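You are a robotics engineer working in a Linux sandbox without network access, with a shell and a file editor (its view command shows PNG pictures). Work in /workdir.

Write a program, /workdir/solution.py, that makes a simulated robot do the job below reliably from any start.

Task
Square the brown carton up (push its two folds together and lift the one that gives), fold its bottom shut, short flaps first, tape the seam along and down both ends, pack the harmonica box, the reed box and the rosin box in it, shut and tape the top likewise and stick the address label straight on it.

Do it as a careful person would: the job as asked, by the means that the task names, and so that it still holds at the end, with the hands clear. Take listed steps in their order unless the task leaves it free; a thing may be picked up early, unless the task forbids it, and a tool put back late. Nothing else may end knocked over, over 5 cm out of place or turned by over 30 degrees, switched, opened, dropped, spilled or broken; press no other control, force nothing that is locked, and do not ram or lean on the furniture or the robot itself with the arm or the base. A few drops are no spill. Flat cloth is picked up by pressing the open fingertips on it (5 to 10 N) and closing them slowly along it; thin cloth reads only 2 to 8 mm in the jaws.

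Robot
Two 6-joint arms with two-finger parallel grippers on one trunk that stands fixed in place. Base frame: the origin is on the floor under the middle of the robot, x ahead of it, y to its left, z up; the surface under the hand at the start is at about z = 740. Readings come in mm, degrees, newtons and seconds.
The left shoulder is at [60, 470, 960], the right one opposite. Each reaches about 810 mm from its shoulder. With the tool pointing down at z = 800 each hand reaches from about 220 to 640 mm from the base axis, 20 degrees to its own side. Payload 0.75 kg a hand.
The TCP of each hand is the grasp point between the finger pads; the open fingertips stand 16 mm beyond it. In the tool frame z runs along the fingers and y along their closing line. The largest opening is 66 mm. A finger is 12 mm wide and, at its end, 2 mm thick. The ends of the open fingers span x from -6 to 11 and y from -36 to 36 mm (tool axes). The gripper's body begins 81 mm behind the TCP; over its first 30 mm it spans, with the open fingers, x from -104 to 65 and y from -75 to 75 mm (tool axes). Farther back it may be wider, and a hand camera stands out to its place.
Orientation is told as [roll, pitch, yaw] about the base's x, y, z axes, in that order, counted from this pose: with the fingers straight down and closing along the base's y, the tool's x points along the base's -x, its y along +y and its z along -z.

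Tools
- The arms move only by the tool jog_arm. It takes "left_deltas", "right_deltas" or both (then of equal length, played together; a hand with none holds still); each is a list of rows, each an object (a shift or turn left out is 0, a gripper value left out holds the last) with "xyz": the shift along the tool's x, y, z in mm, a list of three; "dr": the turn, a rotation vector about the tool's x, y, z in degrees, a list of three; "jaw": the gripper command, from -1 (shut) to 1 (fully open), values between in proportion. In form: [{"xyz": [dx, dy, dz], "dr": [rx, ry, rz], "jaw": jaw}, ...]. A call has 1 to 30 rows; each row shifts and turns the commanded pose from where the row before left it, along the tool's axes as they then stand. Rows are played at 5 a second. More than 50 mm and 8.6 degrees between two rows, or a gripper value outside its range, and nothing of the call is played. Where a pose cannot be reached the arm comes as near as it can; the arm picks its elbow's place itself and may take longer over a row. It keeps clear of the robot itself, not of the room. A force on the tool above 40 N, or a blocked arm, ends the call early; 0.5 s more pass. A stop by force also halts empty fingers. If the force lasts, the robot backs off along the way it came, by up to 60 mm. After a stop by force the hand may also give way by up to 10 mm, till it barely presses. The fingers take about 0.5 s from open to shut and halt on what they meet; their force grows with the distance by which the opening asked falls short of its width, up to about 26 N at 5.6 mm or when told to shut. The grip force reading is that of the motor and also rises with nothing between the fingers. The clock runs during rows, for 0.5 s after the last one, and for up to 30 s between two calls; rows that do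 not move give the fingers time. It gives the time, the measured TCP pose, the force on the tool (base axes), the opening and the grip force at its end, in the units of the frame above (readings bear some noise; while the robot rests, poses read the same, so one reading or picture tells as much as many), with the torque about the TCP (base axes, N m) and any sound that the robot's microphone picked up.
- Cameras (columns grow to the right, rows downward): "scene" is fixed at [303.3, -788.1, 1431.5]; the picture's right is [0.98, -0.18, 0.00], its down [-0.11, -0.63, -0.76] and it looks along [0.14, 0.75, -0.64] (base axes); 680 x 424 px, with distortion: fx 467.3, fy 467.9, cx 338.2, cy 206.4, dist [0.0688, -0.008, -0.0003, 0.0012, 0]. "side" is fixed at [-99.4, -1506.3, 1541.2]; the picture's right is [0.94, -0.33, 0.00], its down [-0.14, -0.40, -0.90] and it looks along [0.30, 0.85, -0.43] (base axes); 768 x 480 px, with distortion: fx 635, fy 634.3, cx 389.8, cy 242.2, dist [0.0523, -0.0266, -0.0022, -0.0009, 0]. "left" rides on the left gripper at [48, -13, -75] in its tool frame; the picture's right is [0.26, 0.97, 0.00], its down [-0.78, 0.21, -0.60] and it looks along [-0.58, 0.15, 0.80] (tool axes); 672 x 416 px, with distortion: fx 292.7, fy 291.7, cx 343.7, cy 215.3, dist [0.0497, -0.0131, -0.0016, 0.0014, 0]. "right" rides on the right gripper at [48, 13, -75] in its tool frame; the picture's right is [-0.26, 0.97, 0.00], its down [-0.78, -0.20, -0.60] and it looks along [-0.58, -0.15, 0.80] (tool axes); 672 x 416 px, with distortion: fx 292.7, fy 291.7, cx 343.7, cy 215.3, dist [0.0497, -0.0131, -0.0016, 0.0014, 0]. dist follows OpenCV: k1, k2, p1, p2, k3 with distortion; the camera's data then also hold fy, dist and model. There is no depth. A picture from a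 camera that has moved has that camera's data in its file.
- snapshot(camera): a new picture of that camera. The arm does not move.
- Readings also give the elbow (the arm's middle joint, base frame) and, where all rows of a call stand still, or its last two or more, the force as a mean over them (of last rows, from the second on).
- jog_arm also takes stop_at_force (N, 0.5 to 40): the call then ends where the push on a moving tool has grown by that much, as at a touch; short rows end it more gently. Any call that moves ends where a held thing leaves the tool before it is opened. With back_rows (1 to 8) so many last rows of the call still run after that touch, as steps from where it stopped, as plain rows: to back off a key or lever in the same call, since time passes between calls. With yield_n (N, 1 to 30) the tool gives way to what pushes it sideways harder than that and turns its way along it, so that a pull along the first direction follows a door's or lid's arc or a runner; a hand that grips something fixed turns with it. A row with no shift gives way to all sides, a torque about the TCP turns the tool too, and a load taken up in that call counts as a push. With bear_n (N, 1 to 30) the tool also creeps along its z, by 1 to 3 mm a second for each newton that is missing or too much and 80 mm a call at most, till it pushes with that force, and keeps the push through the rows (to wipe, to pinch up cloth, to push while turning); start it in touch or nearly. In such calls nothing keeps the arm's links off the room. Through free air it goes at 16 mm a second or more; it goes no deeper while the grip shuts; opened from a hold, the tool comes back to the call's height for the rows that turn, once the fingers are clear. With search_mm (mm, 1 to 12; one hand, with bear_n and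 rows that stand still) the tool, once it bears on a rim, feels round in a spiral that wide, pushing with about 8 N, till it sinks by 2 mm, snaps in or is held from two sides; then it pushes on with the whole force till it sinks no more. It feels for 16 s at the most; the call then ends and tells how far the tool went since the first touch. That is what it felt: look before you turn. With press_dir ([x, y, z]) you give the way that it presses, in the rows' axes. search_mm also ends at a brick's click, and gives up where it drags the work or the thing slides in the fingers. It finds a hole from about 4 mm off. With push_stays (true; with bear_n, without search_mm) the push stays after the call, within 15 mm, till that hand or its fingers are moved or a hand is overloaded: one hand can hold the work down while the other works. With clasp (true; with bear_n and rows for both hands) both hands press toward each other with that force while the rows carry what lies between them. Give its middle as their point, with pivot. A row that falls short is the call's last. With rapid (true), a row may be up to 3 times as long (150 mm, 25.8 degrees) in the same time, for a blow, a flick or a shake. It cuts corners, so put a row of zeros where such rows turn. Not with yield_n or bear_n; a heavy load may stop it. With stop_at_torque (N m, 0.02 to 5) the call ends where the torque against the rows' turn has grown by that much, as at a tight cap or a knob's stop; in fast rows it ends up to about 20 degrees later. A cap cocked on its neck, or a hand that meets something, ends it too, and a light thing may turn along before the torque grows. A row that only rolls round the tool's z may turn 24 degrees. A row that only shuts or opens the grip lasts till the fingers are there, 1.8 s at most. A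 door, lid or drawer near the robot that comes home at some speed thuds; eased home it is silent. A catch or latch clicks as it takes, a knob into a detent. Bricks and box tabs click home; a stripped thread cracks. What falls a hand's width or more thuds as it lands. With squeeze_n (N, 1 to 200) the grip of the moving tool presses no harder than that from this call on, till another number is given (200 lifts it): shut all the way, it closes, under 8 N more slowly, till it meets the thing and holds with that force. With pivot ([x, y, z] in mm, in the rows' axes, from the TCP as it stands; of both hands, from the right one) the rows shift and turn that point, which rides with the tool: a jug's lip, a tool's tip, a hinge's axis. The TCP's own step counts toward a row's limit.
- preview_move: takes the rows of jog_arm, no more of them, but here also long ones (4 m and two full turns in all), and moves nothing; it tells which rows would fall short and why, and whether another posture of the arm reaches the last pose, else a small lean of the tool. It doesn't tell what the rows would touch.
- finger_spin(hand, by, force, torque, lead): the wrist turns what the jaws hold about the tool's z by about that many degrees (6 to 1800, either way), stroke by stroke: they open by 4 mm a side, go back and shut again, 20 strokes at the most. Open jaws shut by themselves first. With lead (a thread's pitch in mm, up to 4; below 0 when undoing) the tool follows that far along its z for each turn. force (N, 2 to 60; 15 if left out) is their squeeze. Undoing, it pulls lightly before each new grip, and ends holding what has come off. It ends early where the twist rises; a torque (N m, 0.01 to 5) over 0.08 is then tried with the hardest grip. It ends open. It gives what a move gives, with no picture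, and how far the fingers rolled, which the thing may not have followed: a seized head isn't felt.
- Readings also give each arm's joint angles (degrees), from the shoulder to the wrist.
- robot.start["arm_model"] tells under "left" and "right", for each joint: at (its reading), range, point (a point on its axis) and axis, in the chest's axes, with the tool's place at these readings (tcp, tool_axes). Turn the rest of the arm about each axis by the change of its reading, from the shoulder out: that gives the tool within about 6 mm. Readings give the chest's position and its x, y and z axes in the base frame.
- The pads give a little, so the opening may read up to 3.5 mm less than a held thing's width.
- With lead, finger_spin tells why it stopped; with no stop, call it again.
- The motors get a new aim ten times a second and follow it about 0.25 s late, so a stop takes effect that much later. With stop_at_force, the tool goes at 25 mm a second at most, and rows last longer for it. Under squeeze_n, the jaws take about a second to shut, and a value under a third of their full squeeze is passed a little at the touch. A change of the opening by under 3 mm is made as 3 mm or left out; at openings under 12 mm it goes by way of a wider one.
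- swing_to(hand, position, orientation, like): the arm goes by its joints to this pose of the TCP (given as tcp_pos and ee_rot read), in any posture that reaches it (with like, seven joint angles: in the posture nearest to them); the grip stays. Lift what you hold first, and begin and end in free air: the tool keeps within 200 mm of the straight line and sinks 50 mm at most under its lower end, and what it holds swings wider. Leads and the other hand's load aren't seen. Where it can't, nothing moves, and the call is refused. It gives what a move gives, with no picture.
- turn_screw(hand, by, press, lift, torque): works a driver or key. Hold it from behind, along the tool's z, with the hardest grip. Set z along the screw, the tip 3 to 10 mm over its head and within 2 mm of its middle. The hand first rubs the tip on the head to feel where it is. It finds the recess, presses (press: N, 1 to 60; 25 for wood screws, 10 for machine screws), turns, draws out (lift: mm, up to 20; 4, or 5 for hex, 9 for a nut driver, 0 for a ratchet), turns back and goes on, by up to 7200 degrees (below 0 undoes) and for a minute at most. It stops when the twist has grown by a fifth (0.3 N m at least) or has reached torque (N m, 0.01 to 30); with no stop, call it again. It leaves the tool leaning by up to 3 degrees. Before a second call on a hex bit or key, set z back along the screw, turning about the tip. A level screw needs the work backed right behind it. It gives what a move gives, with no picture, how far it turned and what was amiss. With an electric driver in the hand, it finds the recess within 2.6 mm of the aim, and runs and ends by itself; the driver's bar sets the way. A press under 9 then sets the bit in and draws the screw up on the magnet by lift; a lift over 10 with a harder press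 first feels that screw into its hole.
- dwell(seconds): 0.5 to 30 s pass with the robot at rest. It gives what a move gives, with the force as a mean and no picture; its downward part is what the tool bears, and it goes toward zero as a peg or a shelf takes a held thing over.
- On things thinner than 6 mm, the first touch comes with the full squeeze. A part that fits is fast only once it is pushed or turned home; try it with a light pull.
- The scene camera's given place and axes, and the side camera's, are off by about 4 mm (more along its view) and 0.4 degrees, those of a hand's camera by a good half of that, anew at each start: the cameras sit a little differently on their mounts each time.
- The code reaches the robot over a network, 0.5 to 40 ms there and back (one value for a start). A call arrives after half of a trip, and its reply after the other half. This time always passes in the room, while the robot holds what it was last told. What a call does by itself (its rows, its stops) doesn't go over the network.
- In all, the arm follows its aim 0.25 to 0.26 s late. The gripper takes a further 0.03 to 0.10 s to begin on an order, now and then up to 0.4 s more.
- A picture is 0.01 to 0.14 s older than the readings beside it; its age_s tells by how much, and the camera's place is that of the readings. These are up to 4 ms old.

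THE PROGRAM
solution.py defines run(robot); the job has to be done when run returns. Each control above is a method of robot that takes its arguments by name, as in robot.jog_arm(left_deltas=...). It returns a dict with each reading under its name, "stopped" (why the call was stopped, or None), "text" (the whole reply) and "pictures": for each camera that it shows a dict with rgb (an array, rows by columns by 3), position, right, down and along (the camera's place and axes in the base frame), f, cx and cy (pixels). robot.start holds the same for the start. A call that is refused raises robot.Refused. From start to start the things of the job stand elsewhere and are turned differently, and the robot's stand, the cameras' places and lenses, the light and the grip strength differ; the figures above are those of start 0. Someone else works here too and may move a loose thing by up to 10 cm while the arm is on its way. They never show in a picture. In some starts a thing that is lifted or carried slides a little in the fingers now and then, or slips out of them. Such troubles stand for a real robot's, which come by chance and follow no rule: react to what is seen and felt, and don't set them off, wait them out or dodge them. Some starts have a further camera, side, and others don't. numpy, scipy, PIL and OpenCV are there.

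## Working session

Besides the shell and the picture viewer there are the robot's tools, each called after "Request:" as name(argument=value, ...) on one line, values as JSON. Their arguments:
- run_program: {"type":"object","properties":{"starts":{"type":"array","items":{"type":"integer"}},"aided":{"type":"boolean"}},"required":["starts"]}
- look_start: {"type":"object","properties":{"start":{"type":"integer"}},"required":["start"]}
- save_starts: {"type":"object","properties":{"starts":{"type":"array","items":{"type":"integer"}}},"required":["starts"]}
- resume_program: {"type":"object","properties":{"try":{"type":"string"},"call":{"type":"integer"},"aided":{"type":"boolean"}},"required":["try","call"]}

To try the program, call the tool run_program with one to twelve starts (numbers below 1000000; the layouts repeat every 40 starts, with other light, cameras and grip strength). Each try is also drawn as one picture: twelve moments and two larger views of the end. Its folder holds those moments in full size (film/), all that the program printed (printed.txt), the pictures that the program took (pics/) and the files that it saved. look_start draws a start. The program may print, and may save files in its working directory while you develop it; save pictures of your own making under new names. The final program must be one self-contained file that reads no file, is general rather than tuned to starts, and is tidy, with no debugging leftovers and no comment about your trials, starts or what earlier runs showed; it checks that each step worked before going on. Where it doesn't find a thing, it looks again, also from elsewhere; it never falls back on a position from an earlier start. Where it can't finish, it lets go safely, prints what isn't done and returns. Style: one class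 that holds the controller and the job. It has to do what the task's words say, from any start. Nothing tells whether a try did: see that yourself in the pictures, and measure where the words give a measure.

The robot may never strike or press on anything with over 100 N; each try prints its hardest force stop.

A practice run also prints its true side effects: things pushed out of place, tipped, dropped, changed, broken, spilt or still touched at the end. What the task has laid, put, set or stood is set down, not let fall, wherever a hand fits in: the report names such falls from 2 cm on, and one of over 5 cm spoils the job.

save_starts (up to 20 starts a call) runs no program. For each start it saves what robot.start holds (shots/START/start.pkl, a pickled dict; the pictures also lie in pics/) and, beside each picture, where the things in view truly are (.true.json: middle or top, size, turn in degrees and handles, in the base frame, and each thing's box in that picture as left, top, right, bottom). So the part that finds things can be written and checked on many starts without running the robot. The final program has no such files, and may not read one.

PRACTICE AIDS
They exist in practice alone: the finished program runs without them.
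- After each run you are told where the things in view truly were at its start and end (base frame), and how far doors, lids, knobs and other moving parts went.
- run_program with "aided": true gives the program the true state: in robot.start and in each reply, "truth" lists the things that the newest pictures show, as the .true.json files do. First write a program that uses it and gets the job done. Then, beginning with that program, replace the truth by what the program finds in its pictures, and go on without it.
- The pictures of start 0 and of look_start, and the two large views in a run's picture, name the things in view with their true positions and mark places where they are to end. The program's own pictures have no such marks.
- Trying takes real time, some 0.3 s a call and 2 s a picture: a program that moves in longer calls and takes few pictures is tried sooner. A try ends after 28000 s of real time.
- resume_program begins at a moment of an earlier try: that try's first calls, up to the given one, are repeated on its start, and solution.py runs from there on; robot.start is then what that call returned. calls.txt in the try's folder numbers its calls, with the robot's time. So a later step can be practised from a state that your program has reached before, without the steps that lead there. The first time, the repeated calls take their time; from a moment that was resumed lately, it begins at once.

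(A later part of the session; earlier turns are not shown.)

```bash
cd /workdir; cat work/src/12_shapes.py work/src/30_see.py
```

```text
# ---- The shapes of things, as lists of convex solids in their own frames

def cuboid(xs, ys, zs):
    return np.array(list(itertools.product(xs, ys, zs)), float)


def drum(x, y, radius, zs):
    return np.array([(x + radius * cos(a), y + radius * sin(a), z) for a in range(0, 360, 15) for z in zs])


def panels(angle, upper, lower):
    """The walls and flaps of the standing carton about its middle, from its near wall round by the right one."""
    slant = 170 * vec(cos(angle), sin(angle), 0)
    corners = [vec(-120, -85, 0), vec(120, -85, 0), vec(120, -85, 0) + slant, vec(-120, -85, 0) + slant]
    solids = []
    for k, (length, half, direction) in enumerate(((240, WALL, 0), (170, 47, angle), (240, WALL, 180), (170, 47, angle + 180))):
        parts = [cuboid((0, length), (-3.5, 0), (-half, half))]
        for end, fold in ((1, upper[k]), (-1, lower[k])):
            flap = cuboid((3, length - 3), (-1.75, 1.75), (0, end * 86)) @ rx(-end * fold).T
            parts.append(flap + (0, -1.75, end * half))
        solids += [corners[k] + solid @ rz(direction).T for solid in parts]
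    return solids


def flat_shape():
    """What is seen of the flat carton from above, about the middle of its underside."""
    def plate(xs, ys):
        return np.array([(x, y, np.interp(x, (-205, -35), (7, 13))) for x in xs for y in ys])

    return ([plate((-205, -35), (-47, 47)), plate((-35, 205), (-WALL, WALL))]
            + [solid for s in (-1, 1) for solid in (plate((-202, -38), (47 * s, 133 * s)), plate((-32, 202), (WALL * s, 136.5 * s)),
                                                    cuboid((-202, -38), (125 * s, 136.5 * s), (3.5,)))])


def tube_shape(angle):
    return [solid @ rx(90).T + TUBE[0] for solid in panels(angle, (0,) * 4, (0,) * 4)]


def upturned_shape(near, right, far, left, shear=0):
    """The carton with its bottom up. Till its short flaps are folded, its walls may be out of square."""
    return [solid - (85 * sin(shear), 0, WALL) for solid in panels(90 - shear, (near, right, far, left), (0,) * 4)]


def upright_shape(*flaps):
    return [solid - WALL * UP for solid in panels(90, flaps, (90,) * 4)]


def box_shape(*size):
    return [cuboid(*[(0.4 - length / 2, length / 2 - 0.4) for length in size])]


def gun_shape():
    """The blue parts of the tape gun: its handle and the hub of its roll."""
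    return [cuboid((-153, -24), (-26.5, -6.5), (-14, 14)), drum(38, 9.5, 37, (24,))]


def overturned_shape():
    """The blue parts of the tape gun when it has fallen on its roll, so that its side plate hides most of the hub."""
    solids = cuboid((-153, -30), (6.5, 26.5), (-14, 14)), np.minimum(drum(38, -9.5, 36, (25,)), (99, -24, 99))
    return [solid @ ry(-4.3).T for solid in solids]


def label_shape():
    return [cuboid((-57, 57), (-38, 38), (0,))]


def thing(shape, colour, frame, extras=(), spread=(50, 50, 0, 0, 0, 30)):
    """Something to find. spread tells how far it may be shifted along and turned about its own axes from frame.
    Of its shape's extras, the angles of the carton's walls and of its open flaps are found as well."""
    loose = [shape is tube_shape or shape is not box_shape and angle < 75 for angle in extras]
    return SimpleNamespace(shape=shape, colour=colour, frame=frame, extras=vec(*extras), agreement=0,
                           spread=vec(*spread, *25 * vec(*loose)))


def moved(known, frame):
    return thing(known.shape, known.colour, frame, known.extras)


def small_box(name, frame, height):
    """One of the small boxes on the table under frame, lying so that it has this height."""
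    size = [length for length in ITEMS[name] if length != height] + [height]
    return thing(box_shape, ITEM_COLOURS[name], level(*frame[0][:2], TABLE + height / 2, yaw_of(frame)), size)


def footprint(box, frame, margin=0):
    return carried(frame, rim_of(box.extras[0] / 2, box.extras[1] / 2 + margin, (0,)))


# ---- Pictures

def project(view, eye, points):
    """The pixels at which a camera sees points."""
    local = (points - eye[0]) @ eye[1]
    x, y = (local[:, :2] / np.maximum(local[:, 2:], 1)).T
    k1, k2, p1, p2, k3 = view.distortion
    square = np.minimum(x * x + y * y, 3)
    gain = 1 + square * (k1 + square * (k2 + square * k3))
    return view.centre + view.focal * np.column_stack([x * gain + 2 * p1 * x * y + p2 * (square + 2 * x * x),
                                                      y * gain + 2 * p2 * x * y + p1 * (square + 2 * y * y)])


def sample(image, pixels, beyond=0):
    """An image's values at an array of rows of pixels."""
    return cv2.remap(image, np.clip(pixels, -99, 9999).astype(np.float32), None, cv2.INTER_LINEAR, borderValue=(beyond,) * 3)


def likeness(view, colour):
    """An image that is about 1 where a picture has a colour, and 0 or less where it is grey or has another hue."""
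    if colour not in view.likeness:
        red, green, blue = cv2.split(view.balanced)
        if colour == "white":
            view.likeness[colour] = 2 * np.minimum(np.minimum(red, green), blue) - 2
        else:
            hue, strength = HUES[colour]
            along = (red - green) * cos(hue) + (green - blue) * sin(hue)
            across = cv2.blur((red - green) * sin(hue) - (green - blue) * cos(hue), (3, 3))
            view.likeness[colour] = np.maximum(along - 3 * np.maximum(np.abs(across) - 0.04 - 0.2 * along, 0), -0.03) / strength
            if colour in ITEM_COLOURS.values():  # the print on the small boxes is filled in
                view.likeness[colour] = cv2.morphologyEx(view.likeness[colour], cv2.MORPH_CLOSE, np.ones((9, 9)))
    return view.likeness[colour]


def outline(solids, eye, spacing):
    """Points on the outline of solids as eye sees them: for each two corners, and how far it lies from one to the other."""
    local = (np.vstack(solids) - eye[0]) @ eye[1]
    flat = local[:, :2] / np.maximum(local[:, 2:], 1)
    firsts = np.cumsum([0] + [len(solid) for solid in solids])
    rings = [a + cv2.convexHull(flat[a:b].astype(np.float32), returnPoints=False)[:, 0]
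             for a, b in zip(firsts, firsts[1:]) if local[a:b, 2].min() > 20]
    found = [(i, j, (k + 0.5) / count) for ring in rings for i, j in zip(ring, np.roll(ring, -1))
             for count in [min(round(np.linalg.norm(flat[j] - flat[i]) / spacing + 0.3), 20)] for k in range(count)]
    i, j, share = np.array(found).reshape(-1, 3).T
    i, j = i.astype(int), j.astype(int)
    seen = local[i] + share[:, None] * (local[j] - local[i])
    outward = (flat[j] - flat[i])[:, ::-1] * (1, -1)
    beside = seen[:, :2] / seen[:, 2:] + 0.25 * spacing * outward / np.linalg.norm(outward, axis=1, keepdims=True)
    free = np.ones(len(i), bool)
    for ring in rings:
        sides = flat[np.roll(ring, -1)] - flat[ring]
        free &= (((beside[:, None] - flat[ring]) * sides[:, ::-1] * (1, -1)).sum(axis=2) > 0).any(axis=1)
    return i[free], j[free], share[free, None]


def edges(view, colour, pixels, outward, reach):
    """For each pixel how far outward the colour ends most sharply, whether it does end, and whether it is in sight."""
    steps = np.arange(-reach - 2, reach + 2.1, 0.5)
    lines = pixels[:, None] + outward[:, None] * steps[:, None]
    values, hidden = sample(likeness(view, colour), lines), sample(view.hidden, lines, 1) > 0
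    barred = sample(0 * view.hidden, lines, 1) > 0 if colour == "white" or reach <= 3 else hidden
    values = np.minimum(values, 1.4)
    drop = (values[:, 1:-7] + values[:, 2:-6] + values[:, 3:-5] - values[:, 5:-3] - values[:, 6:-2] - values[:, 7:-1]) / 3
    clean = (values[:, 8:] < 0.55 * values[:, :-8]) & ~barred[:, 8:] & ~barred[:, :-8]
    best = np.clip(np.argmax(drop * clean * (1 - 0.4 * np.abs(steps[4:-4]) / reach), axis=1), 1, drop.shape[1] - 2)
    rows = np.arange(len(best))
    before, at, after = (drop[rows, best + k] for k in (-1, 0, 1))
    fine = np.clip(0.5 * (before - after) / np.minimum(before - 2 * at + after, -1e-6), -1, 1)
    away, found, middle = steps[4 + best] + 0.5 * fine, clean[rows, best] & (at > 0.12), len(steps) // 2
    return away, found, ~hidden[:, middle - 4:middle + 5].any(axis=1) | found & (np.abs(away) < 1.5)

    # ---- Finding things

    def snap(self, camera):
        """Takes a picture. Its colours are divided by the table's, and what the dark arms hide is marked."""
        picture = self.call("snapshot", camera=camera)["pictures"][camera]
        view = SimpleNamespace(camera=camera, told=camera_pose(picture), distortion=picture.get("dist", [0] * 5),
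                               focal=vec(picture["f"], picture.get("fy", picture["f"])), centre=vec(picture["cx"], picture["cy"]),
                               read=self.joints(camera) - self.offset[camera] if camera in HANDS else None,
                               rgb=picture["rgb"])
        if camera in self.grey:
            self.balance(view)
        return view

    def balance(self, view):
        view.balanced, view.likeness = cv2.GaussianBlur(view.rgb / self.grey[view.camera], (0, 0), 0.6), {}
        dark = (view.balanced.max(axis=2) < 0.5) & (np.ptp(view.balanced, axis=2) < 0.1)
        thick = cv2.morphologyEx(dark.astype(np.uint8), cv2.MORPH_OPEN, np.ones((7, 7)))
        view.hidden = cv2.dilate(thick, np.ones((5, 5))).astype(np.float32)

    def learn_grey(self, views):
        """Takes the colour of the table as each camera sees it."""
        for camera in {view.camera for view in views}:
            colours = np.vstack([self.from_above(view, view.rgb, TABLE)[20:70].reshape(-1, 3) for view in views if view.camera == camera])
            colours = colours[colours.min(axis=1) > 60].astype(np.float32)
            least_brown = colours[np.argsort(colours[:, 0] / colours[:, 2])]
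            self.grey[camera] = np.median(least_brown[len(colours) // 10:len(colours) // 2], axis=0)
        for view in views:
            self.balance(view)

    def eye(self, view, arm=None, skew=None):
        """Where the camera truly was."""
        camera = view.camera
        skew = self.skew[camera] if skew is None else skew
        pose = placed(view.told, (skew[:3], turn(skew[3:])))
        if camera not in HANDS:
            return pose
        offset, shift = (self.offset[camera], self.shift[camera]) if arm is None else (arm[:6], arm[6:])
        return placed(shifted(forward(camera, view.read + offset), shift), seen_from(forward(camera, view.read), pose))

    def from_above(self, view, image, height, beyond=0):
        """An image of a view, laid out on the level GRID at a height."""
        points = np.column_stack([GRID.reshape(-1, 2), np.full(GRID.size // 2, height)])
        return sample(image, project(view, self.eye(view), points).reshape(GRID.shape), beyond)

    def search(self, sought, views, within=2000, turns=range(0, 360, 6)):
        """Sets a thing that stands level to the place and turn at which it best shows its colour, and its surroundings don't."""
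        solids = sought.shape(*sought.extras)
        lines = np.array([pair for solid in solids for pair in itertools.combinations(0.9 * solid + 0.1 * solid.mean(axis=0), 2)])
        lengths = np.linalg.norm(lines[:, 1] - lines[:, 0], axis=1)
        lines = lines[self.random.choice(len(lines), 100, p=lengths / lengths.sum())]
        corners = np.vstack(solids)
        ring = np.array([corners[np.argmax(corners @ (way + UP / 100))] + 20 * way for way in (rz(a)[0] for a in range(5, 366, 15))])
        along = np.cumsum([0, *np.linalg.norm(np.diff(ring, axis=0), axis=1)])
        around = np.column_stack([np.interp(np.linspace(0, along[-1], 40), along, values) for values in ring.T])
        points = np.vstack([lines[:, 0] + self.random.random((100, 1)) * (lines[:, 1] - lines[:, 0]), around])
        weights = [1 / len(lines)] * len(lines) + [-0.5 / len(around)] * len(around)
        heights = np.round(points[:, 2] / 15) * 15 + sought.frame[0][2]
        maps = {}
        for height in set(heights):
            sight = [1 - self.from_above(view, view.hidden, height, 1) for view in views]
            shown = [np.clip(1.6 * self.from_above(view, likeness(view, sought.colour), height) - 0.3, 0, 1) for view in views]
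            maps[height] = np.sum(np.multiply(sight, shown), axis=0) / (np.sum(sight, axis=0) + 0.3)
        allowed = np.linalg.norm(GRID - sought.frame[0][:2], axis=2) < within
        best = 0, sought.frame
        for axes in (rz(angle) @ sought.frame[1] for angle in turns):
            score = allowed * sum(weight * cv2.warpAffine(maps[height], vec((1, 0, -y), (0, 1, -x)), GRID.shape[1::-1])
                                  for weight, height, (x, y, _) in zip(weights, heights, points @ axes.T / CELL))
            if score.max() > best[0]:
                best = score.max(), (vec(*GRID.reshape(-1, 2)[score.argmax()], sought.frame[0][2]), axes)
        sought.frame = best[1]
        return best[0]

    def fit(self, things, views, reaches=(14, 10, 7, 4, 3, 3), calibrate=False):
        """Moves things, and if asked the cameras and arms, till the things' outlines lie on the pictures' edges."""
        hands, cameras = (HANDS, sorted(self.grey)) if calibrate else ((), ())
        spreads = [each.spread for each in things] + [ARM_SPREAD for _ in hands] + [SKEW_SPREAD[int(c in HANDS)] for c in cameras]
        splits = np.cumsum([len(s) for s in spreads])[:-1]
        spread = np.concatenate(spreads)
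        values = np.concatenate([0 * each.spread for each in things] + [np.append(self.offset[h], self.shift[h]) for h in hands]
                                + [self.skew[c] for c in cameras])
        changes = np.diag(spread)[spread > 0]

        def state(values):
            parts = iter(np.split(values, splits))
            poses = [(placed(each.frame, (v[:3], turn(v[3:6]))), each.extras + v[6:]) for each, v in zip(things, parts)]
            return poses, dict(zip(hands, parts)), dict(zip(cameras, parts))

        def scene(values):
            poses, arms, skews = state(values)
            return ([[frame[0] + solid @ frame[1].T for solid in each.shape(*extras)] for each, (frame, extras) in zip(things, poses)],
                    [self.eye(view, arms.get(view.camera), skews.get(view.camera)) for view in views])

        def misses(values):
            solids, eyes = scene(values)
            corners = [np.vstack(shape) for shape in solids]
            return np.concatenate([[]] + [((project(views[v], eyes[v], corners[t][i] + share * (corners[t][j] - corners[t][i]))
                                            - pixels) * outward).sum(axis=1) for t, v, i, j, share, pixels, outward in matches])

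        for reach in reaches:
            solids, eyes = scene(values)
            matches, counts = [], np.zeros((len(things), 2))
            for (t, each), (v, view) in itertools.product(enumerate(things), enumerate(views)):
                i, j, share = outline(solids[t], eyes[v], 8 / view.focal[0])
                if not len(i):
                    continue
                corners = np.vstack(solids[t])
                pixels, ahead = (project(view, eyes[v], corners[i] + s * (corners[j] - corners[i])) for s in (share, share + 0.01))
                outward = (ahead - pixels)[:, ::-1] * (1, -1) / (np.linalg.norm(ahead - pixels, axis=1, keepdims=True) + 1e-9)
                away, found, in_sight = edges(view, each.colour, pixels, outward, reach)
                counts[t] += np.sum(found & in_sight & (np.abs(away) < 1.5)), np.sum(in_sight)
                matches.append((t, v, *[a[found] for a in (i, j, share, pixels + away[:, None] * outward, outward)]))
            errors = misses(values)
            slopes = np.column_stack([(misses(values + 1e-3 * change) - errors) * 1e3 for change in changes])
            step = np.zeros(len(changes))
            for soft in (0.3 + reach / 8) * vec(4, 2, 1, 1, 1, 1):
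                weighted = slopes.T / (1 + ((errors + slopes @ step) / soft) ** 2)
                step = -np.linalg.solve(weighted @ slopes + np.eye(len(step)), weighted @ errors + values[spread > 0] / spread[spread > 0])
            values = values + step @ changes
        poses, arms, skews = state(values)
        self.debug = matches, misses(values), scene(values)
        for each, pose, (agreeing, in_sight) in zip(things, poses, counts):
            (each.frame, each.extras), each.agreement = pose, agreeing / (in_sight + 5)
        for hand, arm in arms.items():
            self.aimed[hand] = self.aimed[hand] + arm[:6] - self.offset[hand]
            self.offset[hand], self.shift[hand] = arm[:6], arm[6:]
        self.skew.update(skews)
```

```bash
cd /workdir; cat work/src/20_ctl.py
```

```text
class Packer:
    """Drives the two arms, finds the things in the pictures and does the job."""

    def __init__(self, robot):
        self.robot = robot
        self.last = dict(robot.start)
        self.random = np.random.default_rng(0)
        self.offset = {h: np.zeros(6) for h in HANDS}  # true joint angles minus read ones
        self.shift = {h: np.zeros(3) for h in HANDS}  # the shoulder's true place minus its given one
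        self.bias = {h: np.zeros(6) for h in HANDS}  # where the joints rest beyond what sag() tells
        self.play = {h: np.zeros(6) for h in HANDS}  # the way each joint last moved
        self.burden = {h: (0, np.zeros(3)) for h in HANDS}  # the weight that a hand carries, and its middle
        self.aimed = {h: self.joints(h) for h in HANDS}
        self.command = {h: forward(h, self.drive(h, self.aimed[h], 0)) for h in HANDS}
        self.anchored = {h: False for h in HANDS}  # whether the robot is known to hold self.command
        self.load = {h: np.zeros((0, 4)) for h in HANDS}  # what a hand carries, as balls
        self.mount = {h: seen_from(self.pose(h), camera_pose(robot.start["pictures"][h])) for h in HANDS}
        self.skew = {camera: np.zeros(6) for camera in robot.start["pictures"]}  # how each camera is off its given pose
        self.grey = {}  # the table's colour in each camera
        self.things = {}
        self.hoped = []  # how the carton may be after the step in hand
        self.done = set()  # the steps that have been taken
        self.holds = {h: None for h in HANDS}  # the name of what a hand carries
        self.grasp = {}  # a hand's pose in the frame of what it carries
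        self.handled = None  # the name of the loose thing that the step in hand is about
        self.cramped = False  # whether the last step failed for want of reach
        self.heard = []  # the sounds so far
        self.home = None  # where the gun belongs
        self.edge, self.end = None, None  # the x of the table's near edge, and the y of its left end
        self.room = {"table": block((500, 0, TABLE - 200), (2000, 3000, 400)),
                     "shelf": block((-100, 0, 690), (566, 1300, 288)),
                     "wall": block((500, 900, 1000), (3000, 500, 2000))}

    # ---- Moving the arms

    def call(self, name, **arguments):
        reply = getattr(self.robot, name)(**arguments)
        self.last.update(reply)
        self.heard += " ".join(re.findall("heard: (.*)", reply["text"])).replace(",", " ").split()
        return reply

    def joints(self, hand):
        return np.delete(vec(*self.last[hand + "_joint angles"]), 2) + self.offset[hand]

    def pose(self, hand):
        """Where the tool is: its reading, corrected by what the pictures have told of the arm."""
        q = self.joints(hand)
        (p0, axes0), (p1, axes1) = forward(hand, q - self.offset[hand]), shifted(forward(hand, q), self.shift[hand])
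        roll, pitch, yaw = self.last[hand + "_ee_rot"]
        return self.last[hand + "_tcp_pos"] + p1 - p0, axes1 @ axes0.T @ rz(yaw) @ ry(pitch) @ rx(roll) @ DOWN

    def goal(self, hand):
        return shifted(forward(hand, self.aimed[hand]), self.shift[hand])

    def postures(self, hand, pose):
        return inverse(hand, shifted(pose, -self.shift[hand]))

    def miss(self, hand):
        """How far something keeps the tool from its goal."""
        return self.pose(hand)[0] - self.goal(hand)[0]

    def gap(self, hand):
        return self.last[hand + "_finger_gap"]

    def drive(self, hand, q, play):
        """The joint command under which the arm comes to rest at q."""
        weight, middle = self.burden[hand]
        return (q - self.offset[hand] - self.bias[hand] - sag(hand, q) + FRICTION_LAG * play
                + give(hand, q, weight * UP, middle))

    def play_joints(self, paths, hold=0, **options):
        """Plays equally long lists of joint angles, one a hand."""
        paths = {h: list(qs) + [qs[-1]] * hold for h, qs in paths.items()}
        for first in range(0, len(next(iter(paths.values()))), 30):
            rows = {hand: [] for hand in paths}
            for hand, qs in paths.items():
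                for q in qs[first:first + 30]:
                    self.play[hand] = np.clip(self.play[hand] + (q - self.aimed[hand]) * 4, -1, 1)
                    step, axes = seen_from(self.command[hand], forward(hand, self.drive(hand, q, self.play[hand])))
                    row = vec(step, turn_between(np.eye(3), axes))
                    row /= max(1, *np.linalg.norm(row, axis=1) / ROW_LIMITS)
                    rows[hand].append({"xyz": row[0].tolist(), "dr": row[1].tolist()})
                    self.command[hand], self.aimed[hand] = placed(self.command[hand], (row[0], turn(row[1]))), q
            self.jog(rows, **options)

    def jog(self, rows, **options):
        """Plays rows, a list a hand. Raises if the robot stops them."""
        try:
            stopped = self.call("jog_arm", **{hand + "_deltas": rows[hand] for hand in rows}, **options)["stopped"]
        except self.robot.Refused as refusal:
            stopped = str(refusal)
        if stopped:
            for hand in rows:
                self.aimed[hand], self.play[hand], self.anchored[hand] = self.joints(hand), np.zeros(6), False
                self.command[hand] = forward(hand, self.drive(hand, self.aimed[hand], 0))
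            raise RuntimeError("a move was stopped: " + stopped)

    def chain(self, ways, begin, step, angle):
        """Joint angles, a list a hand, from begin along lists of poses in straight lines and small steps. Also gives
        the places of the poses in these lists. None where a pose can't be reached without a jump."""
        paths, marks = {h: [begin[h]] for h in ways}, [0]
        for k in range(len(next(iter(ways.values())))):
            starts = {h: forward(h, paths[h][-1]) for h in ways}
            moves = {h: (ways[h][k][0] - self.shift[h] - p, turn_between(axes, ways[h][k][1])) for h, (p, axes) in starts.items()}
            full = 1 / math.ceil(max(max(np.linalg.norm(d) / step, np.linalg.norm(w) / angle, 1) - 1e-6
                                     for d, w in moves.values()))
            done, stride = 0, full
            while done < 1 - 1e-6:
                share, found = min(done + stride, 1), {}
                for h, (p, axes) in starts.items():
                    pose = p + share * moves[h][0], axes @ turn(share * moves[h][1])
                    found[h] = next((q for q in inverse(h, pose) if np.abs(q - paths[h][-1]).max() < 2 * angle + 4), None)
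                if any(q is None for q in found.values()):
                    stride /= 2
                    if stride < full / 10:
                        return None
                    continue
                done, stride = share, min(2 * stride, full)
                for h in ways:
                    paths[h].append(found[h])
            marks.append(len(paths[h]) - 1)
        return paths, marks

    def follow(self, ways, step=20, angle=5, **options):
        """Takes one hand or both along lists of poses in straight lines."""
        found = self.chain(ways, self.aimed, step, angle)
        if not found:
            raise RuntimeError("a pose is out of reach")
        if len(found[1]) > 1:
            self.play_joints({h: path[1:] for h, path in found[0].items()}, **options)

    def go(self, hand, *poses, **options):
        self.follow({hand: poses}, **options)

    def nudge(self, hand, by, **options):
        self.go(hand, shifted(self.goal(hand), by), **options)

    def settle(self, poses, rounds=2, axes=(1, 1, 1)):
        """Brings the tools' points to those of these poses, along the base's axes named, by aiming beyond them."""
        for _ in range(rounds):
            lacks = {h: (pose[0] - self.pose(h)[0]) * axes for h, pose in poses.items()}
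            if max(np.linalg.norm(lack) for lack in lacks.values()) < 1:
                break
            aims = {h: np.clip(self.goal(h)[0] + lacks[h], pose[0] - 20, pose[0] + 20) for h, pose in poses.items()}
            self.follow({h: [shifted(self.goal(h), (aims[h] - self.goal(h)[0]) * axes)] for h in poses}, step=6, hold=1)

    def grip(self, gaps, **options):
        """Sets the opening of one hand or both."""
        self.jog({hand: [{"jaw": 2 * gap / OPENING - 1}] * 3 for hand, gap in gaps.items()}, **options)

    def learn(self, hand):
        """In free air: takes what the arm is off its goal into the next commands."""
        self.bias[hand] += 0.6 * np.clip(self.joints(hand) - self.aimed[hand], -3, 3)

    def swing(self, hand, target):
        """In free air: moves the arm by its joints, and so sets its command outright, which rows only add to."""
        q = self.drive(hand, target, self.play[hand])
        position, axes = forward(hand, q)
        angles = Rotation.from_matrix(axes @ DOWN.T).as_euler("xyz", degrees=True)
        try:
            reply = self.call("swing_to", hand=hand, position=position.tolist(), orientation=angles.tolist(),
                              like=np.insert(q, 2, 0).tolist())
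        except self.robot.Refused as refusal:
            self.note("swing refused", refusal)
            return False
        self.aimed[hand], self.command[hand], self.anchored[hand] = target, (position, axes), not reply["stopped"]
        return True

    def adopt(self, hand):
        """Goes on from where the arm is, after it has failed to follow."""
        self.aimed[hand], self.play[hand], self.anchored[hand] = self.joints(hand), np.zeros(6), False
        if not self.swing(hand, self.aimed[hand]):
            raise RuntimeError(f"the {hand} arm doesn't follow")

    # ---- Keeping clear of things

    def balls(self, hand, q, gap=None):
        """The arm and what it carries as balls (x, y, z, radius) in the base frame."""
        (tcp, axes), elbow, wrist, _ = linkage(hand, q)
        finger = FINGER + (0, (self.gap(hand) if gap is None else gap) / 2, 0, 0)
        tool = carried((tcp, axes), np.vstack([finger, finger * (1, -1, 1, 1), GRIPPER, self.load[hand]]))
        links = np.vstack([np.linspace(wrist, elbow, 7), np.linspace(elbow, SHOULDER[hand], 6)[1:]])
        return np.vstack([tool, np.column_stack([links, np.full(len(links), 45)])]) + (*self.shift[hand], 0)

    def clearance(self, hand, q, ignore=(), other=None, fingers=True, gap=None):
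        """The least distance from the arm to the room, to its own upper part and to the other arm's balls."""
        balls = self.balls(hand, q, gap)[0 if fingers else 2 * len(FINGER):]
        column = [(*SHOULDER[h][:2], z, 85) for h in HANDS for z in (860, 930)]
        return min(room_between(balls, self.obstacles(*ignore)), distance(balls[:-12], np.vstack([balls[-5:], column])) - 10,
                   math.inf if other is None else distance(balls, other) - 10)

    def obstacles(self, *ignore):
        return [box for name, boxes in self.room.items() if name not in ignore for box in boxes]

    def other_arm(self, hand):
        return self.balls(OTHER[hand], self.aimed[OTHER[hand]])

    def route(self, hand, target):
        """The legs, as pairs of joint angles, of a way through free air to target."""
        start, other = self.aimed[hand], self.other_arm(hand)
        ends = [(forward(hand, q)[0], self.clearance(hand, q, other=other) - 3) for q in (start, target)]

        def clear(q):
            tcp = forward(hand, q)[0]
            need = min([30] + [room + 0.15 * np.linalg.norm(tcp - place) for place, room in ends])
            return self.clearance(hand, q, other=other) >= need

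        def free(a, b):
            path = [q for leg in legs(a, b) for q in strides(hand, *leg)]
            return all(clear(q) for q in path[3::4]) and all(clear(q) for q in path)

        def exits(q):
            poses = [shifted(backed(forward(hand, q), back), rise * UP) for back, rise in ((0, 60), (50, 30), (0, 150), (80, 100))]
            return ([c for pose in poses for c in inverse(hand, pose) if np.abs(c - q).max() < 60]
                    + [vec(q[0], -15, 110, *q[3:]), vec(15, -25, 115, *q[3:])])

        def halfways(share):
            q, line = start + share * (target - start), ends[0][0] + share * (ends[1][0] - ends[0][0])
            poses = [(line + by, forward(hand, q)[1]) for by in itertools.product((-70, 0, 60), (0,), (0, 60, 120))]
            return [c for pose in poses for c in inverse(hand, pose) if np.abs(c - q).max() < 60]

        def cost(a, b):
            height = forward(hand, (a + b) / 2)[0][2] - TABLE if heavy else 100
            return 20 + np.abs((b - a) * (2, 2, 1.5, 1, 1, 0.7)).max() * height / 100 + 60 * (a[4] * b[4] < 0)

        heavy = self.holds[hand] == "gun"  # it is carried low
        nodes, fresh, known = [start, target], exits(start) + exits(target), {}
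        fresh += [q for share in (0.2, 0.4, 0.6, 0.8) if heavy for q in halfways(share)]
        for spread in np.linspace(1, 3, 6):
            nodes += [q for q in fresh if slack(q) > 5 and abs(q[4]) > 14 and clear(q)]
            costs = np.array([[cost(a, b) for b in nodes] for a in nodes])
            while True:
                for edge, fine in known.items():
                    costs[edge] *= fine
                before = dijkstra(costs, indices=0, return_predecessors=True)[1]
                if before[1] < 0:
                    break
                edges = [(before[1], 1)]
                while edges[0][0]:
                    edges.insert(0, (before[edges[0][0]], edges[0][0]))
                for i, j in edges:
                    if (i, j) not in known:
                        known[i, j] = known[j, i] = free(nodes[i], nodes[j])
                    if not known[i, j]:
                        break
                else:
                    return [leg for i, j in edges for leg in legs(nodes[i], nodes[j])]
            fresh = [start + self.random.random() * (target - start) + vec(0, -12, -8, 0, 0, 0)
                     + spread * self.random.normal(0, (12, 12, 12, 25, 25, 25)) for _ in range(25)]
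        raise RuntimeError(f"the {hand} arm finds no free way")

    def travel(self, hand, target):
        """Takes the arm through free air to these joint angles."""
        for _ in range(3):
            for straightens, group in itertools.groupby(self.route(hand, target), lambda leg: leg[0][4] * leg[1][4] < 0):
                path = [q for leg in group for q in strides(hand, *leg)]
                if not straightens:
                    self.play_joints({hand: path})
                elif not self.swing(hand, path[-1]):
                    self.flip_aloft(hand, path[-1][3:])
                    break
                if np.abs(self.joints(hand) - path[-1]).max() > 12:
                    self.note("astray", self.joints(hand), path[-1])
                    self.adopt(hand)
                    break
            else:
                if not self.anchored[hand]:
                    self.swing(hand, target)
                self.learn(hand)
                return
        raise RuntimeError(f"the {hand} arm doesn't get where it is sent")

    def flip_aloft(self, hand, wrist):
        """Takes the wrist through its straight posture to these angles high over the table, where a stray arm hits nothing."""
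        self.travel(hand, vec(*REST[:3], *self.aimed[hand][3:]))
        if not self.swing(hand, vec(*REST[:3], *wrist)):
            self.play_joints({hand: strides(hand, self.aimed[hand], vec(*REST[:3], *wrist))})
            self.adopt(hand)

    def rate(self, hand, poses, ignore=(), gap=None, other=None, absent=()):
        """The best way to hold the arm along poses, as a score and the joint angles at each; under 0 it won't do."""
        ways = [(-1000, [self.aimed[hand]])]
        for first in self.postures(hand, poses[0]) if all(self.postures(hand, pose) for pose in poses) else ():
            found = self.chain({hand: poses[1:]}, {hand: first}, 60, 15)
            if not found:
                continue
            path = found[0][hand]
            score = min(min(slack(q) - 4, abs(q[4]) - 10, (q[2] - 26) * 0.7, 25) for q in path)
            if score > 0:
                room = min(self.clearance(hand, q, ignore, other, False, gap) for q in path)
                score = min(score, room - 3, self.clearance(hand, first, absent, other, True, gap) - 5)
            ways.append((score, [path[k] for k in found[1]]))
        return max(ways, key=lambda way: self.handiness(hand, *way))

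    def handiness(self, hand, score, path):
        """A score, raised a little if the arm hasn't far to go."""
        return score + (score > 0) * 10 / (1 + np.abs(path[0] - self.aimed[hand]).max() / 100)

    def best_score(self, hand, way, options=((),), **checks):
        return max((self.rate(hand, way(*option), **checks)[0] for option in options), default=-1)

    def ready(self, way, options, common=((),), **checks):
        """Takes one arm or both to the beginning of those poses way(hand, *common option, *own option) that suit them
        best and keep them apart. Gives these poses and their options, by hands."""
        def rated(hand, shared):
            other = self.other_arm(hand) if len(options) == 1 else None
            entries = [(*self.rate(hand, way(hand, *shared, *own), other=other, **checks), (*shared, *own)) for own in options[hand]]
            return [SimpleNamespace(hand=hand, score=self.handiness(hand, score, path), first=path[0], option=option,
                                    balls=[self.balls(hand, q) for q in path])
                    for score, path, option in sorted(entries, key=lambda entry: -self.handiness(hand, *entry[:2]))[:8] if score >= 0]

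        def merit(plans):
            rooms = [distance(a, b) - 5 for a, b in zip(plans[0].balls, plans[1].balls)] if plans[1:] else []
            return min([plan.score for plan in plans] + rooms) + 0.01 * sum(plan.score for plan in plans)

        choices = [plans for shared in common for plans in itertools.product(*[rated(hand, shared) for hand in options])]
        plans = max(choices, key=merit, default=None)
        if plans is None or merit(plans) < 0:
            raise RuntimeError("there is no room or reach for the next move")
        self.note("chosen", *[(plan.hand, plan.option) for plan in plans], "score %.0f" % merit(plans))
        if plans[1:] and self.clearance(plans[0].hand, plans[0].first, tuple(self.room), self.other_arm(plans[0].hand)) < 40:
            self.clear_for(plans[0].hand)
        for plan in plans:
            self.travel(plan.hand, plan.first)
        return {plan.hand: way(plan.hand, *plan.option) for plan in plans}, {plan.hand: plan.option for plan in plans}

    def ready_one(self, hand, way, options=((),), **checks):
        ways, chosen = self.ready(lambda _, *option: way(*option), {hand: list(options)}, **checks)
        return ways[hand], chosen[hand]

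    def clear_for(self, hand):
        """Takes the other arm out of the way."""
        self.travel(OTHER[hand], REST)
```

```bash
cd /workdir; cat work/src/35_survey.py work/src/40_plan.py
```

```text
    def register(self, name, found):
        """Keeps a thing that was found, and takes it as an obstacle."""
        self.things[name] = found
        if name in ("gun", "label"):
            frame = found.frame[0], found.frame[1] @ rx(180 * (found.shape is overturned_shape))
            self.room[name] = blocks(frame, *(GUN_BOXES if name == "gun" else FEEDER_BOXES))
        else:
            corners = np.vstack(found.shape(*found.extras))
            self.room[name] = blocks(found.frame, ((corners.max(axis=0) + corners.min(axis=0)) / 2, np.ptp(corners, axis=0)))

    def find(self, sought, views, within=2000, twins=(0,)):
        """Searches and fits a thing. Of its turns by twins, which look much alike, it keeps the one that fits best."""
        self.search(sought, views, within)
        tries = [moved(sought, (sought.frame[0], sought.frame[1] @ rz(twin))) for twin in twins]
        for each in tries:
            self.fit([each], views)
        return max(tries, key=lambda each: each.agreement)

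    def fixed_views(self):
        return [self.snap(camera) for camera in self.skew if camera not in HANDS]

    def look(self, hand, target, sights):
        """Takes a picture of target with a hand's camera, from the best of sights: azimuth, tilt and distance."""
        place, axes = self.mount[hand]

        def way(azimuth, tilt, reach, roll):
            sight = lean(azimuth, tilt, roll)
            tool = sight @ rz(90) @ rx(-10) @ axes.T
            return [(target - reach * sight[:, 2] - tool @ place, tool)]

        options = [(*sight, roll) for sight in sights for roll in (0, 45, -45, 90, -90)]
        self.ready_one(hand, way, options)
        return self.snap(hand)

    def looks(self, target, hands, aside=0):
        """Pictures of target from those of hands that are free, with open fingers, and from the fixed cameras."""
        hands = [hand for hand in hands if not self.holds[hand]]
        if any(self.gap(hand) < 60 for hand in hands):
            self.grip({hand: OPENING for hand in hands})
        views = []
        for hand in hands:
            azimuth = heading(target - SHOULDER[hand]) + aside
            views.append(self.look(hand, target, [(azimuth + by, tilt, 470) for by in (0, -15, 15) for tilt in (35, 48)]))
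        return views + self.fixed_views()

    def identify(self, guesses, views):
        """The guess that fits the pictures best, once it is fitted; None if none fits, even after a search. The first
        guess, which is the likeliest, wins a near tie."""
        def merit(entry):
            return entry[1].agreement + 0.04 * (entry[0] is guesses[0])

        def best_of(tries):
            for _, each in tries:
                self.fit([each], views)
            return max(tries, key=merit)

        for within in (0, 150, 2000):
            tries = [(each, moved(each, each.frame)) for each in guesses]
            for _, each in tries if within else ():
                self.search(each, views, within, sorted(range(-180, 180, 4), key=abs)[:90 if each.colour == "blue" else 45])
            best = best_of(tries)
            rivals = [(each, moved(each, best[1].frame)) for each in guesses if each.shape is best[1].shape is not box_shape]
            if rivals[1:]:
                best = max(best, best_of(rivals), key=merit)
            if best[1].agreement > 0.5:
                return best[1]
        return None

    def locate(self, name, *guesses, hands=HANDS):
        """Looks at a thing, if need be from several sides. It is expected as one of guesses, or else as it last was."""
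        guesses = guesses or [self.things[name]]
        self.register(name, guesses[0])
        frame, views = guesses[0].frame, []
        middle = frame[0] + frame[1] @ np.mean([solid.mean(axis=0) for solid in guesses[0].shape(*guesses[0].extras)], axis=0)
        for aside in (0, 35, -35):
            views += self.looks(middle, hands, aside)
            found = self.identify(guesses, views)
            if found:
                self.register(name, found)
                return found
        raise RuntimeError(f"the {name} isn't found")

    def glance(self, name, *hands):
        """Looks at a thing from where the hands are, and gives its place."""
        found = self.identify([self.things[name]], [self.snap(hand) for hand in hands] + self.fixed_views())
        if found:
            self.register(name, found)
        return self.things[name].frame

    def confirm(self, name, *hands):
        """Checks that a thing has stayed in its place, and gives this. Raises if it hasn't."""
        before = self.things[name].frame
        if any(apart(self.glance(name, *hands), before) > (12, 8)):
            raise RuntimeError(f"the {name} has moved")
        return self.things[name].frame

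    def in_hand(self, hand, spread):
        """Looks how what a hand holds lies in it, and gives the hand's pose in its frame."""
        known = self.things[self.holds[hand]]
        held = thing(known.shape, known.colour, placed(self.pose(hand), seen_from(self.grasp[hand], ORIGIN)), (), spread)
        self.fit([held], [self.snap(camera) for camera in self.skew])
        if held.agreement < 0.3:
            raise RuntimeError(f"the {self.holds[hand]} isn't seen in the {hand} hand")
        return seen_from(held.frame, self.pose(hand))

    def hope_for(self, shape=None, frame=None, extras=None):
        """Notes a way in which the step in hand may leave the carton."""
        now = self.things["carton"]
        self.hoped.append(thing(shape or now.shape, "brown", frame or now.frame, now.extras if extras is None else extras))

    def review(self):
        """Looks at what has become of the carton."""
        hoped, self.hoped = self.hoped, []
        self.locate("carton", *hoped, self.things["carton"])

    def survey(self):
        """Looks the table over, finds the things, and learns from their outlines how the arms and cameras are off."""
        self.room["unseen"] = block((500, 0, 780), (900, 1500, 80)) + block((820, -250, 880), (400, 700, 300))
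        self.travel(RIGHT, REST)
        views = []
        for jitter in (0, 5):
            for hand in HANDS:
                for q in SURVEY[hand]:
                    self.travel(hand, q + jitter * vec(1, -1, -1, 1, 1, 1))
                    views.append(self.snap(hand))
                self.travel(hand, REST)
            views += self.fixed_views()
            if self.find_all(views):
                break
        else:
            raise RuntimeError("not all things were found")
        del self.room["unseen"]
        self.home = self.things["gun"].frame
        self.map_table(views)

    def find_all(self, views):
        self.learn_grey(views)
        flat = thing(flat_shape, "brown", level(0, 0, TABLE, 0))
        self.search(flat, views, turns=range(0, 180, 4))
        flats = [thing(flat_shape, "brown", (flat.frame[0], flat.frame[1] @ rz(about))) for about in (0, 180)]
        for each in flats:
            self.fit([each], views, (25, 18, 12, 8, 5, 4), calibrate=True)
        found = {"carton": max(flats, key=lambda each: each.agreement)}
        self.fit([found["carton"]], views, (12, 8, 5), calibrate=True)
        for name, size in ITEMS.items():
            found[name] = self.find(small_box(name, ORIGIN, size[2]), views, twins=(0, 90))
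        found["gun"] = self.find(thing(gun_shape, "blue", level(0, 0, TABLE + 29, 0)), views)
        found["label"] = label = self.find(thing(label_shape, "white", level(0, 0, TABLE + 75, 0)), views)
        label.frame = level(*label.frame[0], wrap(yaw_of(label.frame), 180))
        self.fit(list(found.values()), views, (5, 4, 3), calibrate=True)
        for name, each in found.items():
            self.register(name, each)
        return min(each.agreement for each in found.values()) > 0.45

    def map_table(self, views):
        """Finds the bare table and its near edge, and takes whatever else stands at its far side as an obstacle."""
        colours = np.array([self.from_above(view, view.balanced, TABLE) for view in views])
        sight = np.array([self.from_above(view, view.hidden, TABLE, 1) == 0 for view in views])
        shade = colours.mean(axis=3)
        grey = sight & (np.ptp(colours, axis=3) < 0.07 * shade) & (np.abs(shade - 1) < 0.35)
        bare = cv2.medianBlur((grey.sum(axis=0) > 0.3 * sight.sum(axis=0)).astype(np.uint8), 5)
        blue = np.ma.median(np.ma.array(colours[..., 2], mask=~sight), axis=0)  # the table is bluer than the floor
        xs, ys = GRID[1:-1, 0, 0], GRID[0, 1:-1, 1]
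        rise = np.ma.median(blue[2:] - blue[:-2], axis=1)
        self.edge = xs[np.argmax(rise * (xs > 180) * (xs < 400))]
        fall = np.ma.median((blue[:, :-2] - blue[:, 2:])[1:-1][np.abs(xs - self.edge - 150) < 140], axis=0)
        self.end = ys[np.argmax(fall * (ys > 330))]
        known = [box for name in self.things for box in self.room[name]]
        other = [(x, y) for x, y in GRID[1::3, 1::3][cv2.dilate(bare, np.ones((5, 5)))[1::3, 1::3] == 0]
                 if x > self.edge + 400 and room_between(vec((x, y, TABLE, 0)), known) > 45]
        self.room["clutter"] = [box for middle in range(-700, 461, 60)
                                for box in block((190 + min([x for x, y in other if abs(y - middle) <= 30] + [900]), middle, 880), (400, 60, 280))]

    # ---- Making room

    def spot(self, wish, reaches, overhang):
        """The carton's place near wish that is on the table, clear of the feeder and within reaches of the two shoulders."""
        rim = rim_of(LENGTH, BREADTH, (20, 75))

        def merit(by):
            balls = carried(shifted(wish, by), rim)
            rooms = (balls[:, 0].min() - max(self.edge - overhang, 205),
                     room_between(balls, self.room["label"] + self.room["clutter"]) - 20,
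                     *[reach - np.linalg.norm((wish[0] + by - SHOULDER[hand])[:2]) for hand, reach in zip(HANDS, reaches)])
            return -np.sum(np.minimum(rooms, 0) ** 2) - 0.5 * np.linalg.norm(by)

        return shifted(wish, max((vec(x, y, 0) for x in range(-48, 90, 4) for y in range(-40, 72, 4)), key=merit))

    def folding_place(self):
        return self.spot(level(374, -129, TABLE, -47), (678, 500), 35)

    def taping_place(self):
        return self.spot(level(378, -148, TABLE, -47), (700, 510), 35)

    def packing_place(self):
        return self.spot(level(335, -35, TABLE, -85), (568, 580), 15)

    def squaring_room(self, flat):
        """How well the flat carton can be squared where flat puts it, with the small boxes out of the way; under 0 it can't."""
        checks = {"ignore": ("carton", "table", *ITEMS), "absent": ITEMS}
        fold = placed(flat, LEFT_FOLD)
        sweep = np.vstack([carried(fold, lattice(np.linspace(-137, 137, 7), np.linspace(-330, 20, 9), (75,), 0)),
                           carried(flat, rim_of(205, 137, (8,)))])
        room = min(room_between(sweep, self.obstacles(*checks["ignore"])) + 3, 28 - abs(wrap(yaw_of(flat) + 90)),
                   carried(flat, lattice((-215, 215), (-30,), (0,)))[:, 0].min() - self.edge)
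        tube = placed(level(0, -235, BREADTH, -90), (ORIGIN[0], rx(90)))
        for hand, way, options in ((RIGHT, poking, [()]), (LEFT, stopping, [(90,), (-90,)]), (RIGHT, forking, [(90,), (-90,)]),
                                   (LEFT, lambda *hold: [on_tube(tube, *hold)], TUBE_HOLDS)):
            if room >= 0:
                room = min(room, self.best_score(hand, lambda *option: [placed(fold, pose) for pose in way(*option)], options,
                                                 gap=OPENING * (way is forking), **checks))
        return room

    def squaring_place(self):
        """The flat carton's place if it can be squared there, else a near one at which it can, or None."""
        flat = self.things["carton"].frame
        if self.squaring_room(flat) > 0.5:
            return flat
        places = sorted(itertools.product(range(345, 461, 12), range(-310, -110, 12), (yaw_of(flat), *range(-106, -73, 4))),
                        key=lambda p: math.hypot(p[0] - 390, p[1] + 250, 2 * (p[2] + 90)) + 90 * (p[2] != yaw_of(flat)))
        best = 1.5, None
        for x, y, yaw in places:
            best = max(best, (self.squaring_room(level(x, y, TABLE, yaw)), level(x, y, TABLE, yaw)), key=lambda entry: entry[0])
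            if best[0] > 5:
                break
        return best[1]

    def lies_flat(self):
        carton = self.things["carton"]
        return carton.shape is flat_shape or carton.shape is tube_shape and carton.extras[0] < 20

    def gun_room(self, grasp, frame=None):
        tool = placed(frame or self.things["gun"].frame, grasp)
        return self.best_score(RIGHT, lambda: [shifted(tool, 80 * UP), tool], ignore=("gun",), gap=50)

    def moving_grasp(self, *frames):
        """A grasp with which the gun can be taken or laid at all of frames, or None."""
        return next((grasp for least in (3, 0) for grasp in MOVING_GRASPS
                     if all(self.gun_room(grasp, frame) > least for frame in frames)), None)

    def move_gun_aside(self):
        """Lays the gun where it can be taken for taping and leaves room to square the carton."""
        gun = self.things["gun"]
        for x, y in sorted(itertools.product(range(-30, 121, 30), range(0, -181, -30)), key=lambda by: math.hypot(*by)):
            aside = level(*self.home[0] + (x, y, 0), min(yaw_of(self.home), 15))
            self.register("gun", moved(gun, aside))
            fits = (room_between(carried(aside, GUN), self.room["clutter"]) > 10 and self.gun_room(TAPING_GRASP) > 5
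                    and self.moving_grasp(gun.frame, aside) and (not self.lies_flat() or self.squaring_place()))
            self.register("gun", gun)
            if fits:
                return self.move_gun(aside)
        raise RuntimeError("there is no other place for the gun")

    def zones(self, flat):
        """The parts of the table that the work needs, if the carton is squared where flat puts it."""
        return (blocks(flat, ((-80, 0, 0), (590, 300, 100))) + blocks(self.things["carton"].frame, ((0, 0, 0), (440, 300, 100)))
                + blocks(self.folding_place(), ((0, 0, 0), (340, 260, 100))) + blocks(self.packing_place(), ((-60, 0, 0), (470, 260, 100))))

    def park(self, name, zones):
        """Sets a small box down on the table at the left, outside zones."""
        known = self.things[name]

        def free(frame):
            box, with_fingers = footprint(known, frame), footprint(known, frame, 22)
            return (box[:, 0].min() > self.edge + 5 and box[:, 1].max() < self.end - 5 and room_between(box, zones) > 10
                    and room_between(with_fingers, self.obstacles("table", name)) > 16)

        spots = sorted(itertools.product(range(260, 580, 10), range(160, 440, 10), (0, 90)),
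                       key=lambda p: math.hypot(p[0] - 290, 3 * (p[1] - 280)) + p[2])
        frames = (level(x, y, known.frame[0][2], yaw) for x, y, yaw in spots)
        spot = next(filter(free, frames), None)
        if spot is None:
            raise RuntimeError(f"there is no room for the {name}")
        self.carry(name, [[placed(spot, level(0, 0, up, about)) for up in (60, 0)] for about in (0, 180)])

    def flat_room(self, *frames):
        """The room that the flat carton has, up to 20 mm, when it is slid from each of frames to the next."""
        frames = [frame for pair in zip(frames, frames[1:]) for frame in between(*pair, 5)[1:]]
        balls = np.vstack([carried(frame, rim_of(205, 137, (8,))) for frame in frames])
        return min(room_between(balls, self.obstacles("carton", "table", "shelf")), balls[:, 0].min() - 90,
                   min(frame[0][0] for frame in frames) - self.edge - 70, 20)

    def slide_flat(self, goal):
        """Slides the flat carton to goal. If it has to be turned, both hands do this on the way where there is most room."""
        start = self.things["carton"].frame
        spots = rim_of(180, 112, (10,))[:, :3]

        def room(via):
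            turning = between((via, start[1]), (via, goal[1]), 3)
            reach = max(min(math.dist(spot[:2], SHOULDER[LEFT][:2]) for spot in frame[0] + spots @ frame[1].T if spot[0] > 235)
                        for frame in turning)
            return min(self.flat_room(start, *turning, goal), 2 * (615 - reach))

        if apart(start, goal)[1] > 1:
            via = max((start[0] + by for by in SLIDES),
                      key=lambda via: room(via) - 0.03 * (2 * np.linalg.norm(via - start[0]) + np.linalg.norm(via - goal[0])))
            if room(via) < -2 or self.cramped:
                for _ in range(7):
                    self.swivel_flat(goal)
            else:
                if np.linalg.norm(via - start[0]) > 10:
                    self.drag("carton", (via, start[1]), [10 * UP])
                for turned in between((via, start[1]), (via, goal[1]), math.ceil(apart(start, goal)[1] / 32) + 1)[1:]:
                    self.drag("carton", turned, spots[::3], HANDS)
        flat = self.things["carton"].frame
        if self.squaring_room(flat) < 2:
            self.drag("carton", (goal[0], flat[1]), [10 * UP])

    def swivel_flat(self, goal):
        """Turns the flat carton toward goal with the right hand alone: dragged by a corner, it trails round a point beyond its middle."""
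        about = np.clip(wrap(yaw_of(goal) - yaw_of(self.things["carton"].frame)), -24, 24)

        def swivelled(flat, corner):
            return placed(placed(flat, level(*-0.6 * corner[:2], 0, about)), level(*0.6 * corner[:2], 0, 0))

        def merit(option):
            start = self.things["carton"].frame
            via, corner = shifted(start, option[0]), option[1]
            frames = via, swivelled(via, corner)
            inside = min(carried(frame, np.array([(*corner, 0)]))[0, 0] for frame in frames) - self.edge - 20
            return min(self.flat_room(start, *frames), inside) - 0.03 * np.linalg.norm(option[0]) - 2 * option[0].any()

        def best(slides, least):
            for by, corner in sorted(itertools.product(slides, lattice((-180, 180), (-112, 112), (10,))[:, :3]), key=merit, reverse=True):
                via = shifted(self.things["carton"].frame, by)
                if self.best_score(RIGHT, lambda *hold: self.dragging(RIGHT, via, swivelled(via, corner), corner, *hold),
                                   drag_holds(0, 13), ignore=("carton",)) > least:
                    return by.any(), via, corner
            raise RuntimeError("no corner of the carton is within reach")

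        if abs(about) > 4:
            slid, via, corner = best(SLIDES, 10)
            if slid:
                self.drag("carton", via, [10 * UP])
                _, via, corner = best([0 * UP], 0)
            self.drag("carton", swivelled(via, corner), [corner])

    def dragging(self, hand, start, goal, spot, tilt, roll):
        """A hand's poses for dragging a thing from start to goal by a spot on it. Two hands take opposite spots."""
        tool = lean(heading(start[0] - SHOULDER[hand]), tilt, roll)
        poses = [tip_at(frame[0] + frame[1] @ (spot * (SIDE[hand], SIDE[hand], 1)), tool) for frame in between(start, goal, 4)]
        return [shifted(poses[0], 60 * UP), *poses, shifted(poses[-1], 60 * UP)]

    def drag_alone(self, name, goal, spots):
        """Drags a thing to goal by the first of spots that one of the hands can follow. Tells whether one can."""
        start = self.things[name].frame
        for holds, spot, hand in itertools.product((drag_holds(0, 13), drag_holds(20)), spots, HANDS[::-1]):
            if not self.holds[hand] and self.best_score(hand, lambda *hold: self.dragging(hand, start, goal, spot, *hold), holds, ignore=(name,)) > 0:
                self.drag(name, goal, [spot], (hand,), holds)
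                return True
        return False

    def drag(self, name, goal, spots, hands=(RIGHT,), holds=drag_holds(0, 13)):
        """Slides a thing to goal with the shut fingertips of one hand or both pressed on it, and looks where it has got to."""
        known = self.things[name]
        if len(hands) == 1:
            self.clear_for(*hands)
        self.grip({hand: 0 for hand in hands})
        ways, _ = self.ready(lambda hand, *option: self.dragging(hand, known.frame, goal, *option), {hand: holds for hand in hands},
                             [(spot,) for spot in spots], ignore=(name,))
        self.confirm(name)
        self.follow(part(ways, 1, 2), step=8)
        pressed = {hand: [pressing(hand, pose, -5 * UP) for pose in ways[hand][1:-1]] for hand in hands}
        self.follow(pressed, step=7, hold=1)
        self.settle({hand: (vec(*ways[hand][-2][0][:2], self.goal(hand)[0][2]), None) for hand in hands}, 3, (1, 1, 0))
        self.show("dragged")
        self.follow(part(ways, -2), step=10)
        self.locate(name, moved(known, goal), known, hands=HANDS if name == "carton" else hands)
```

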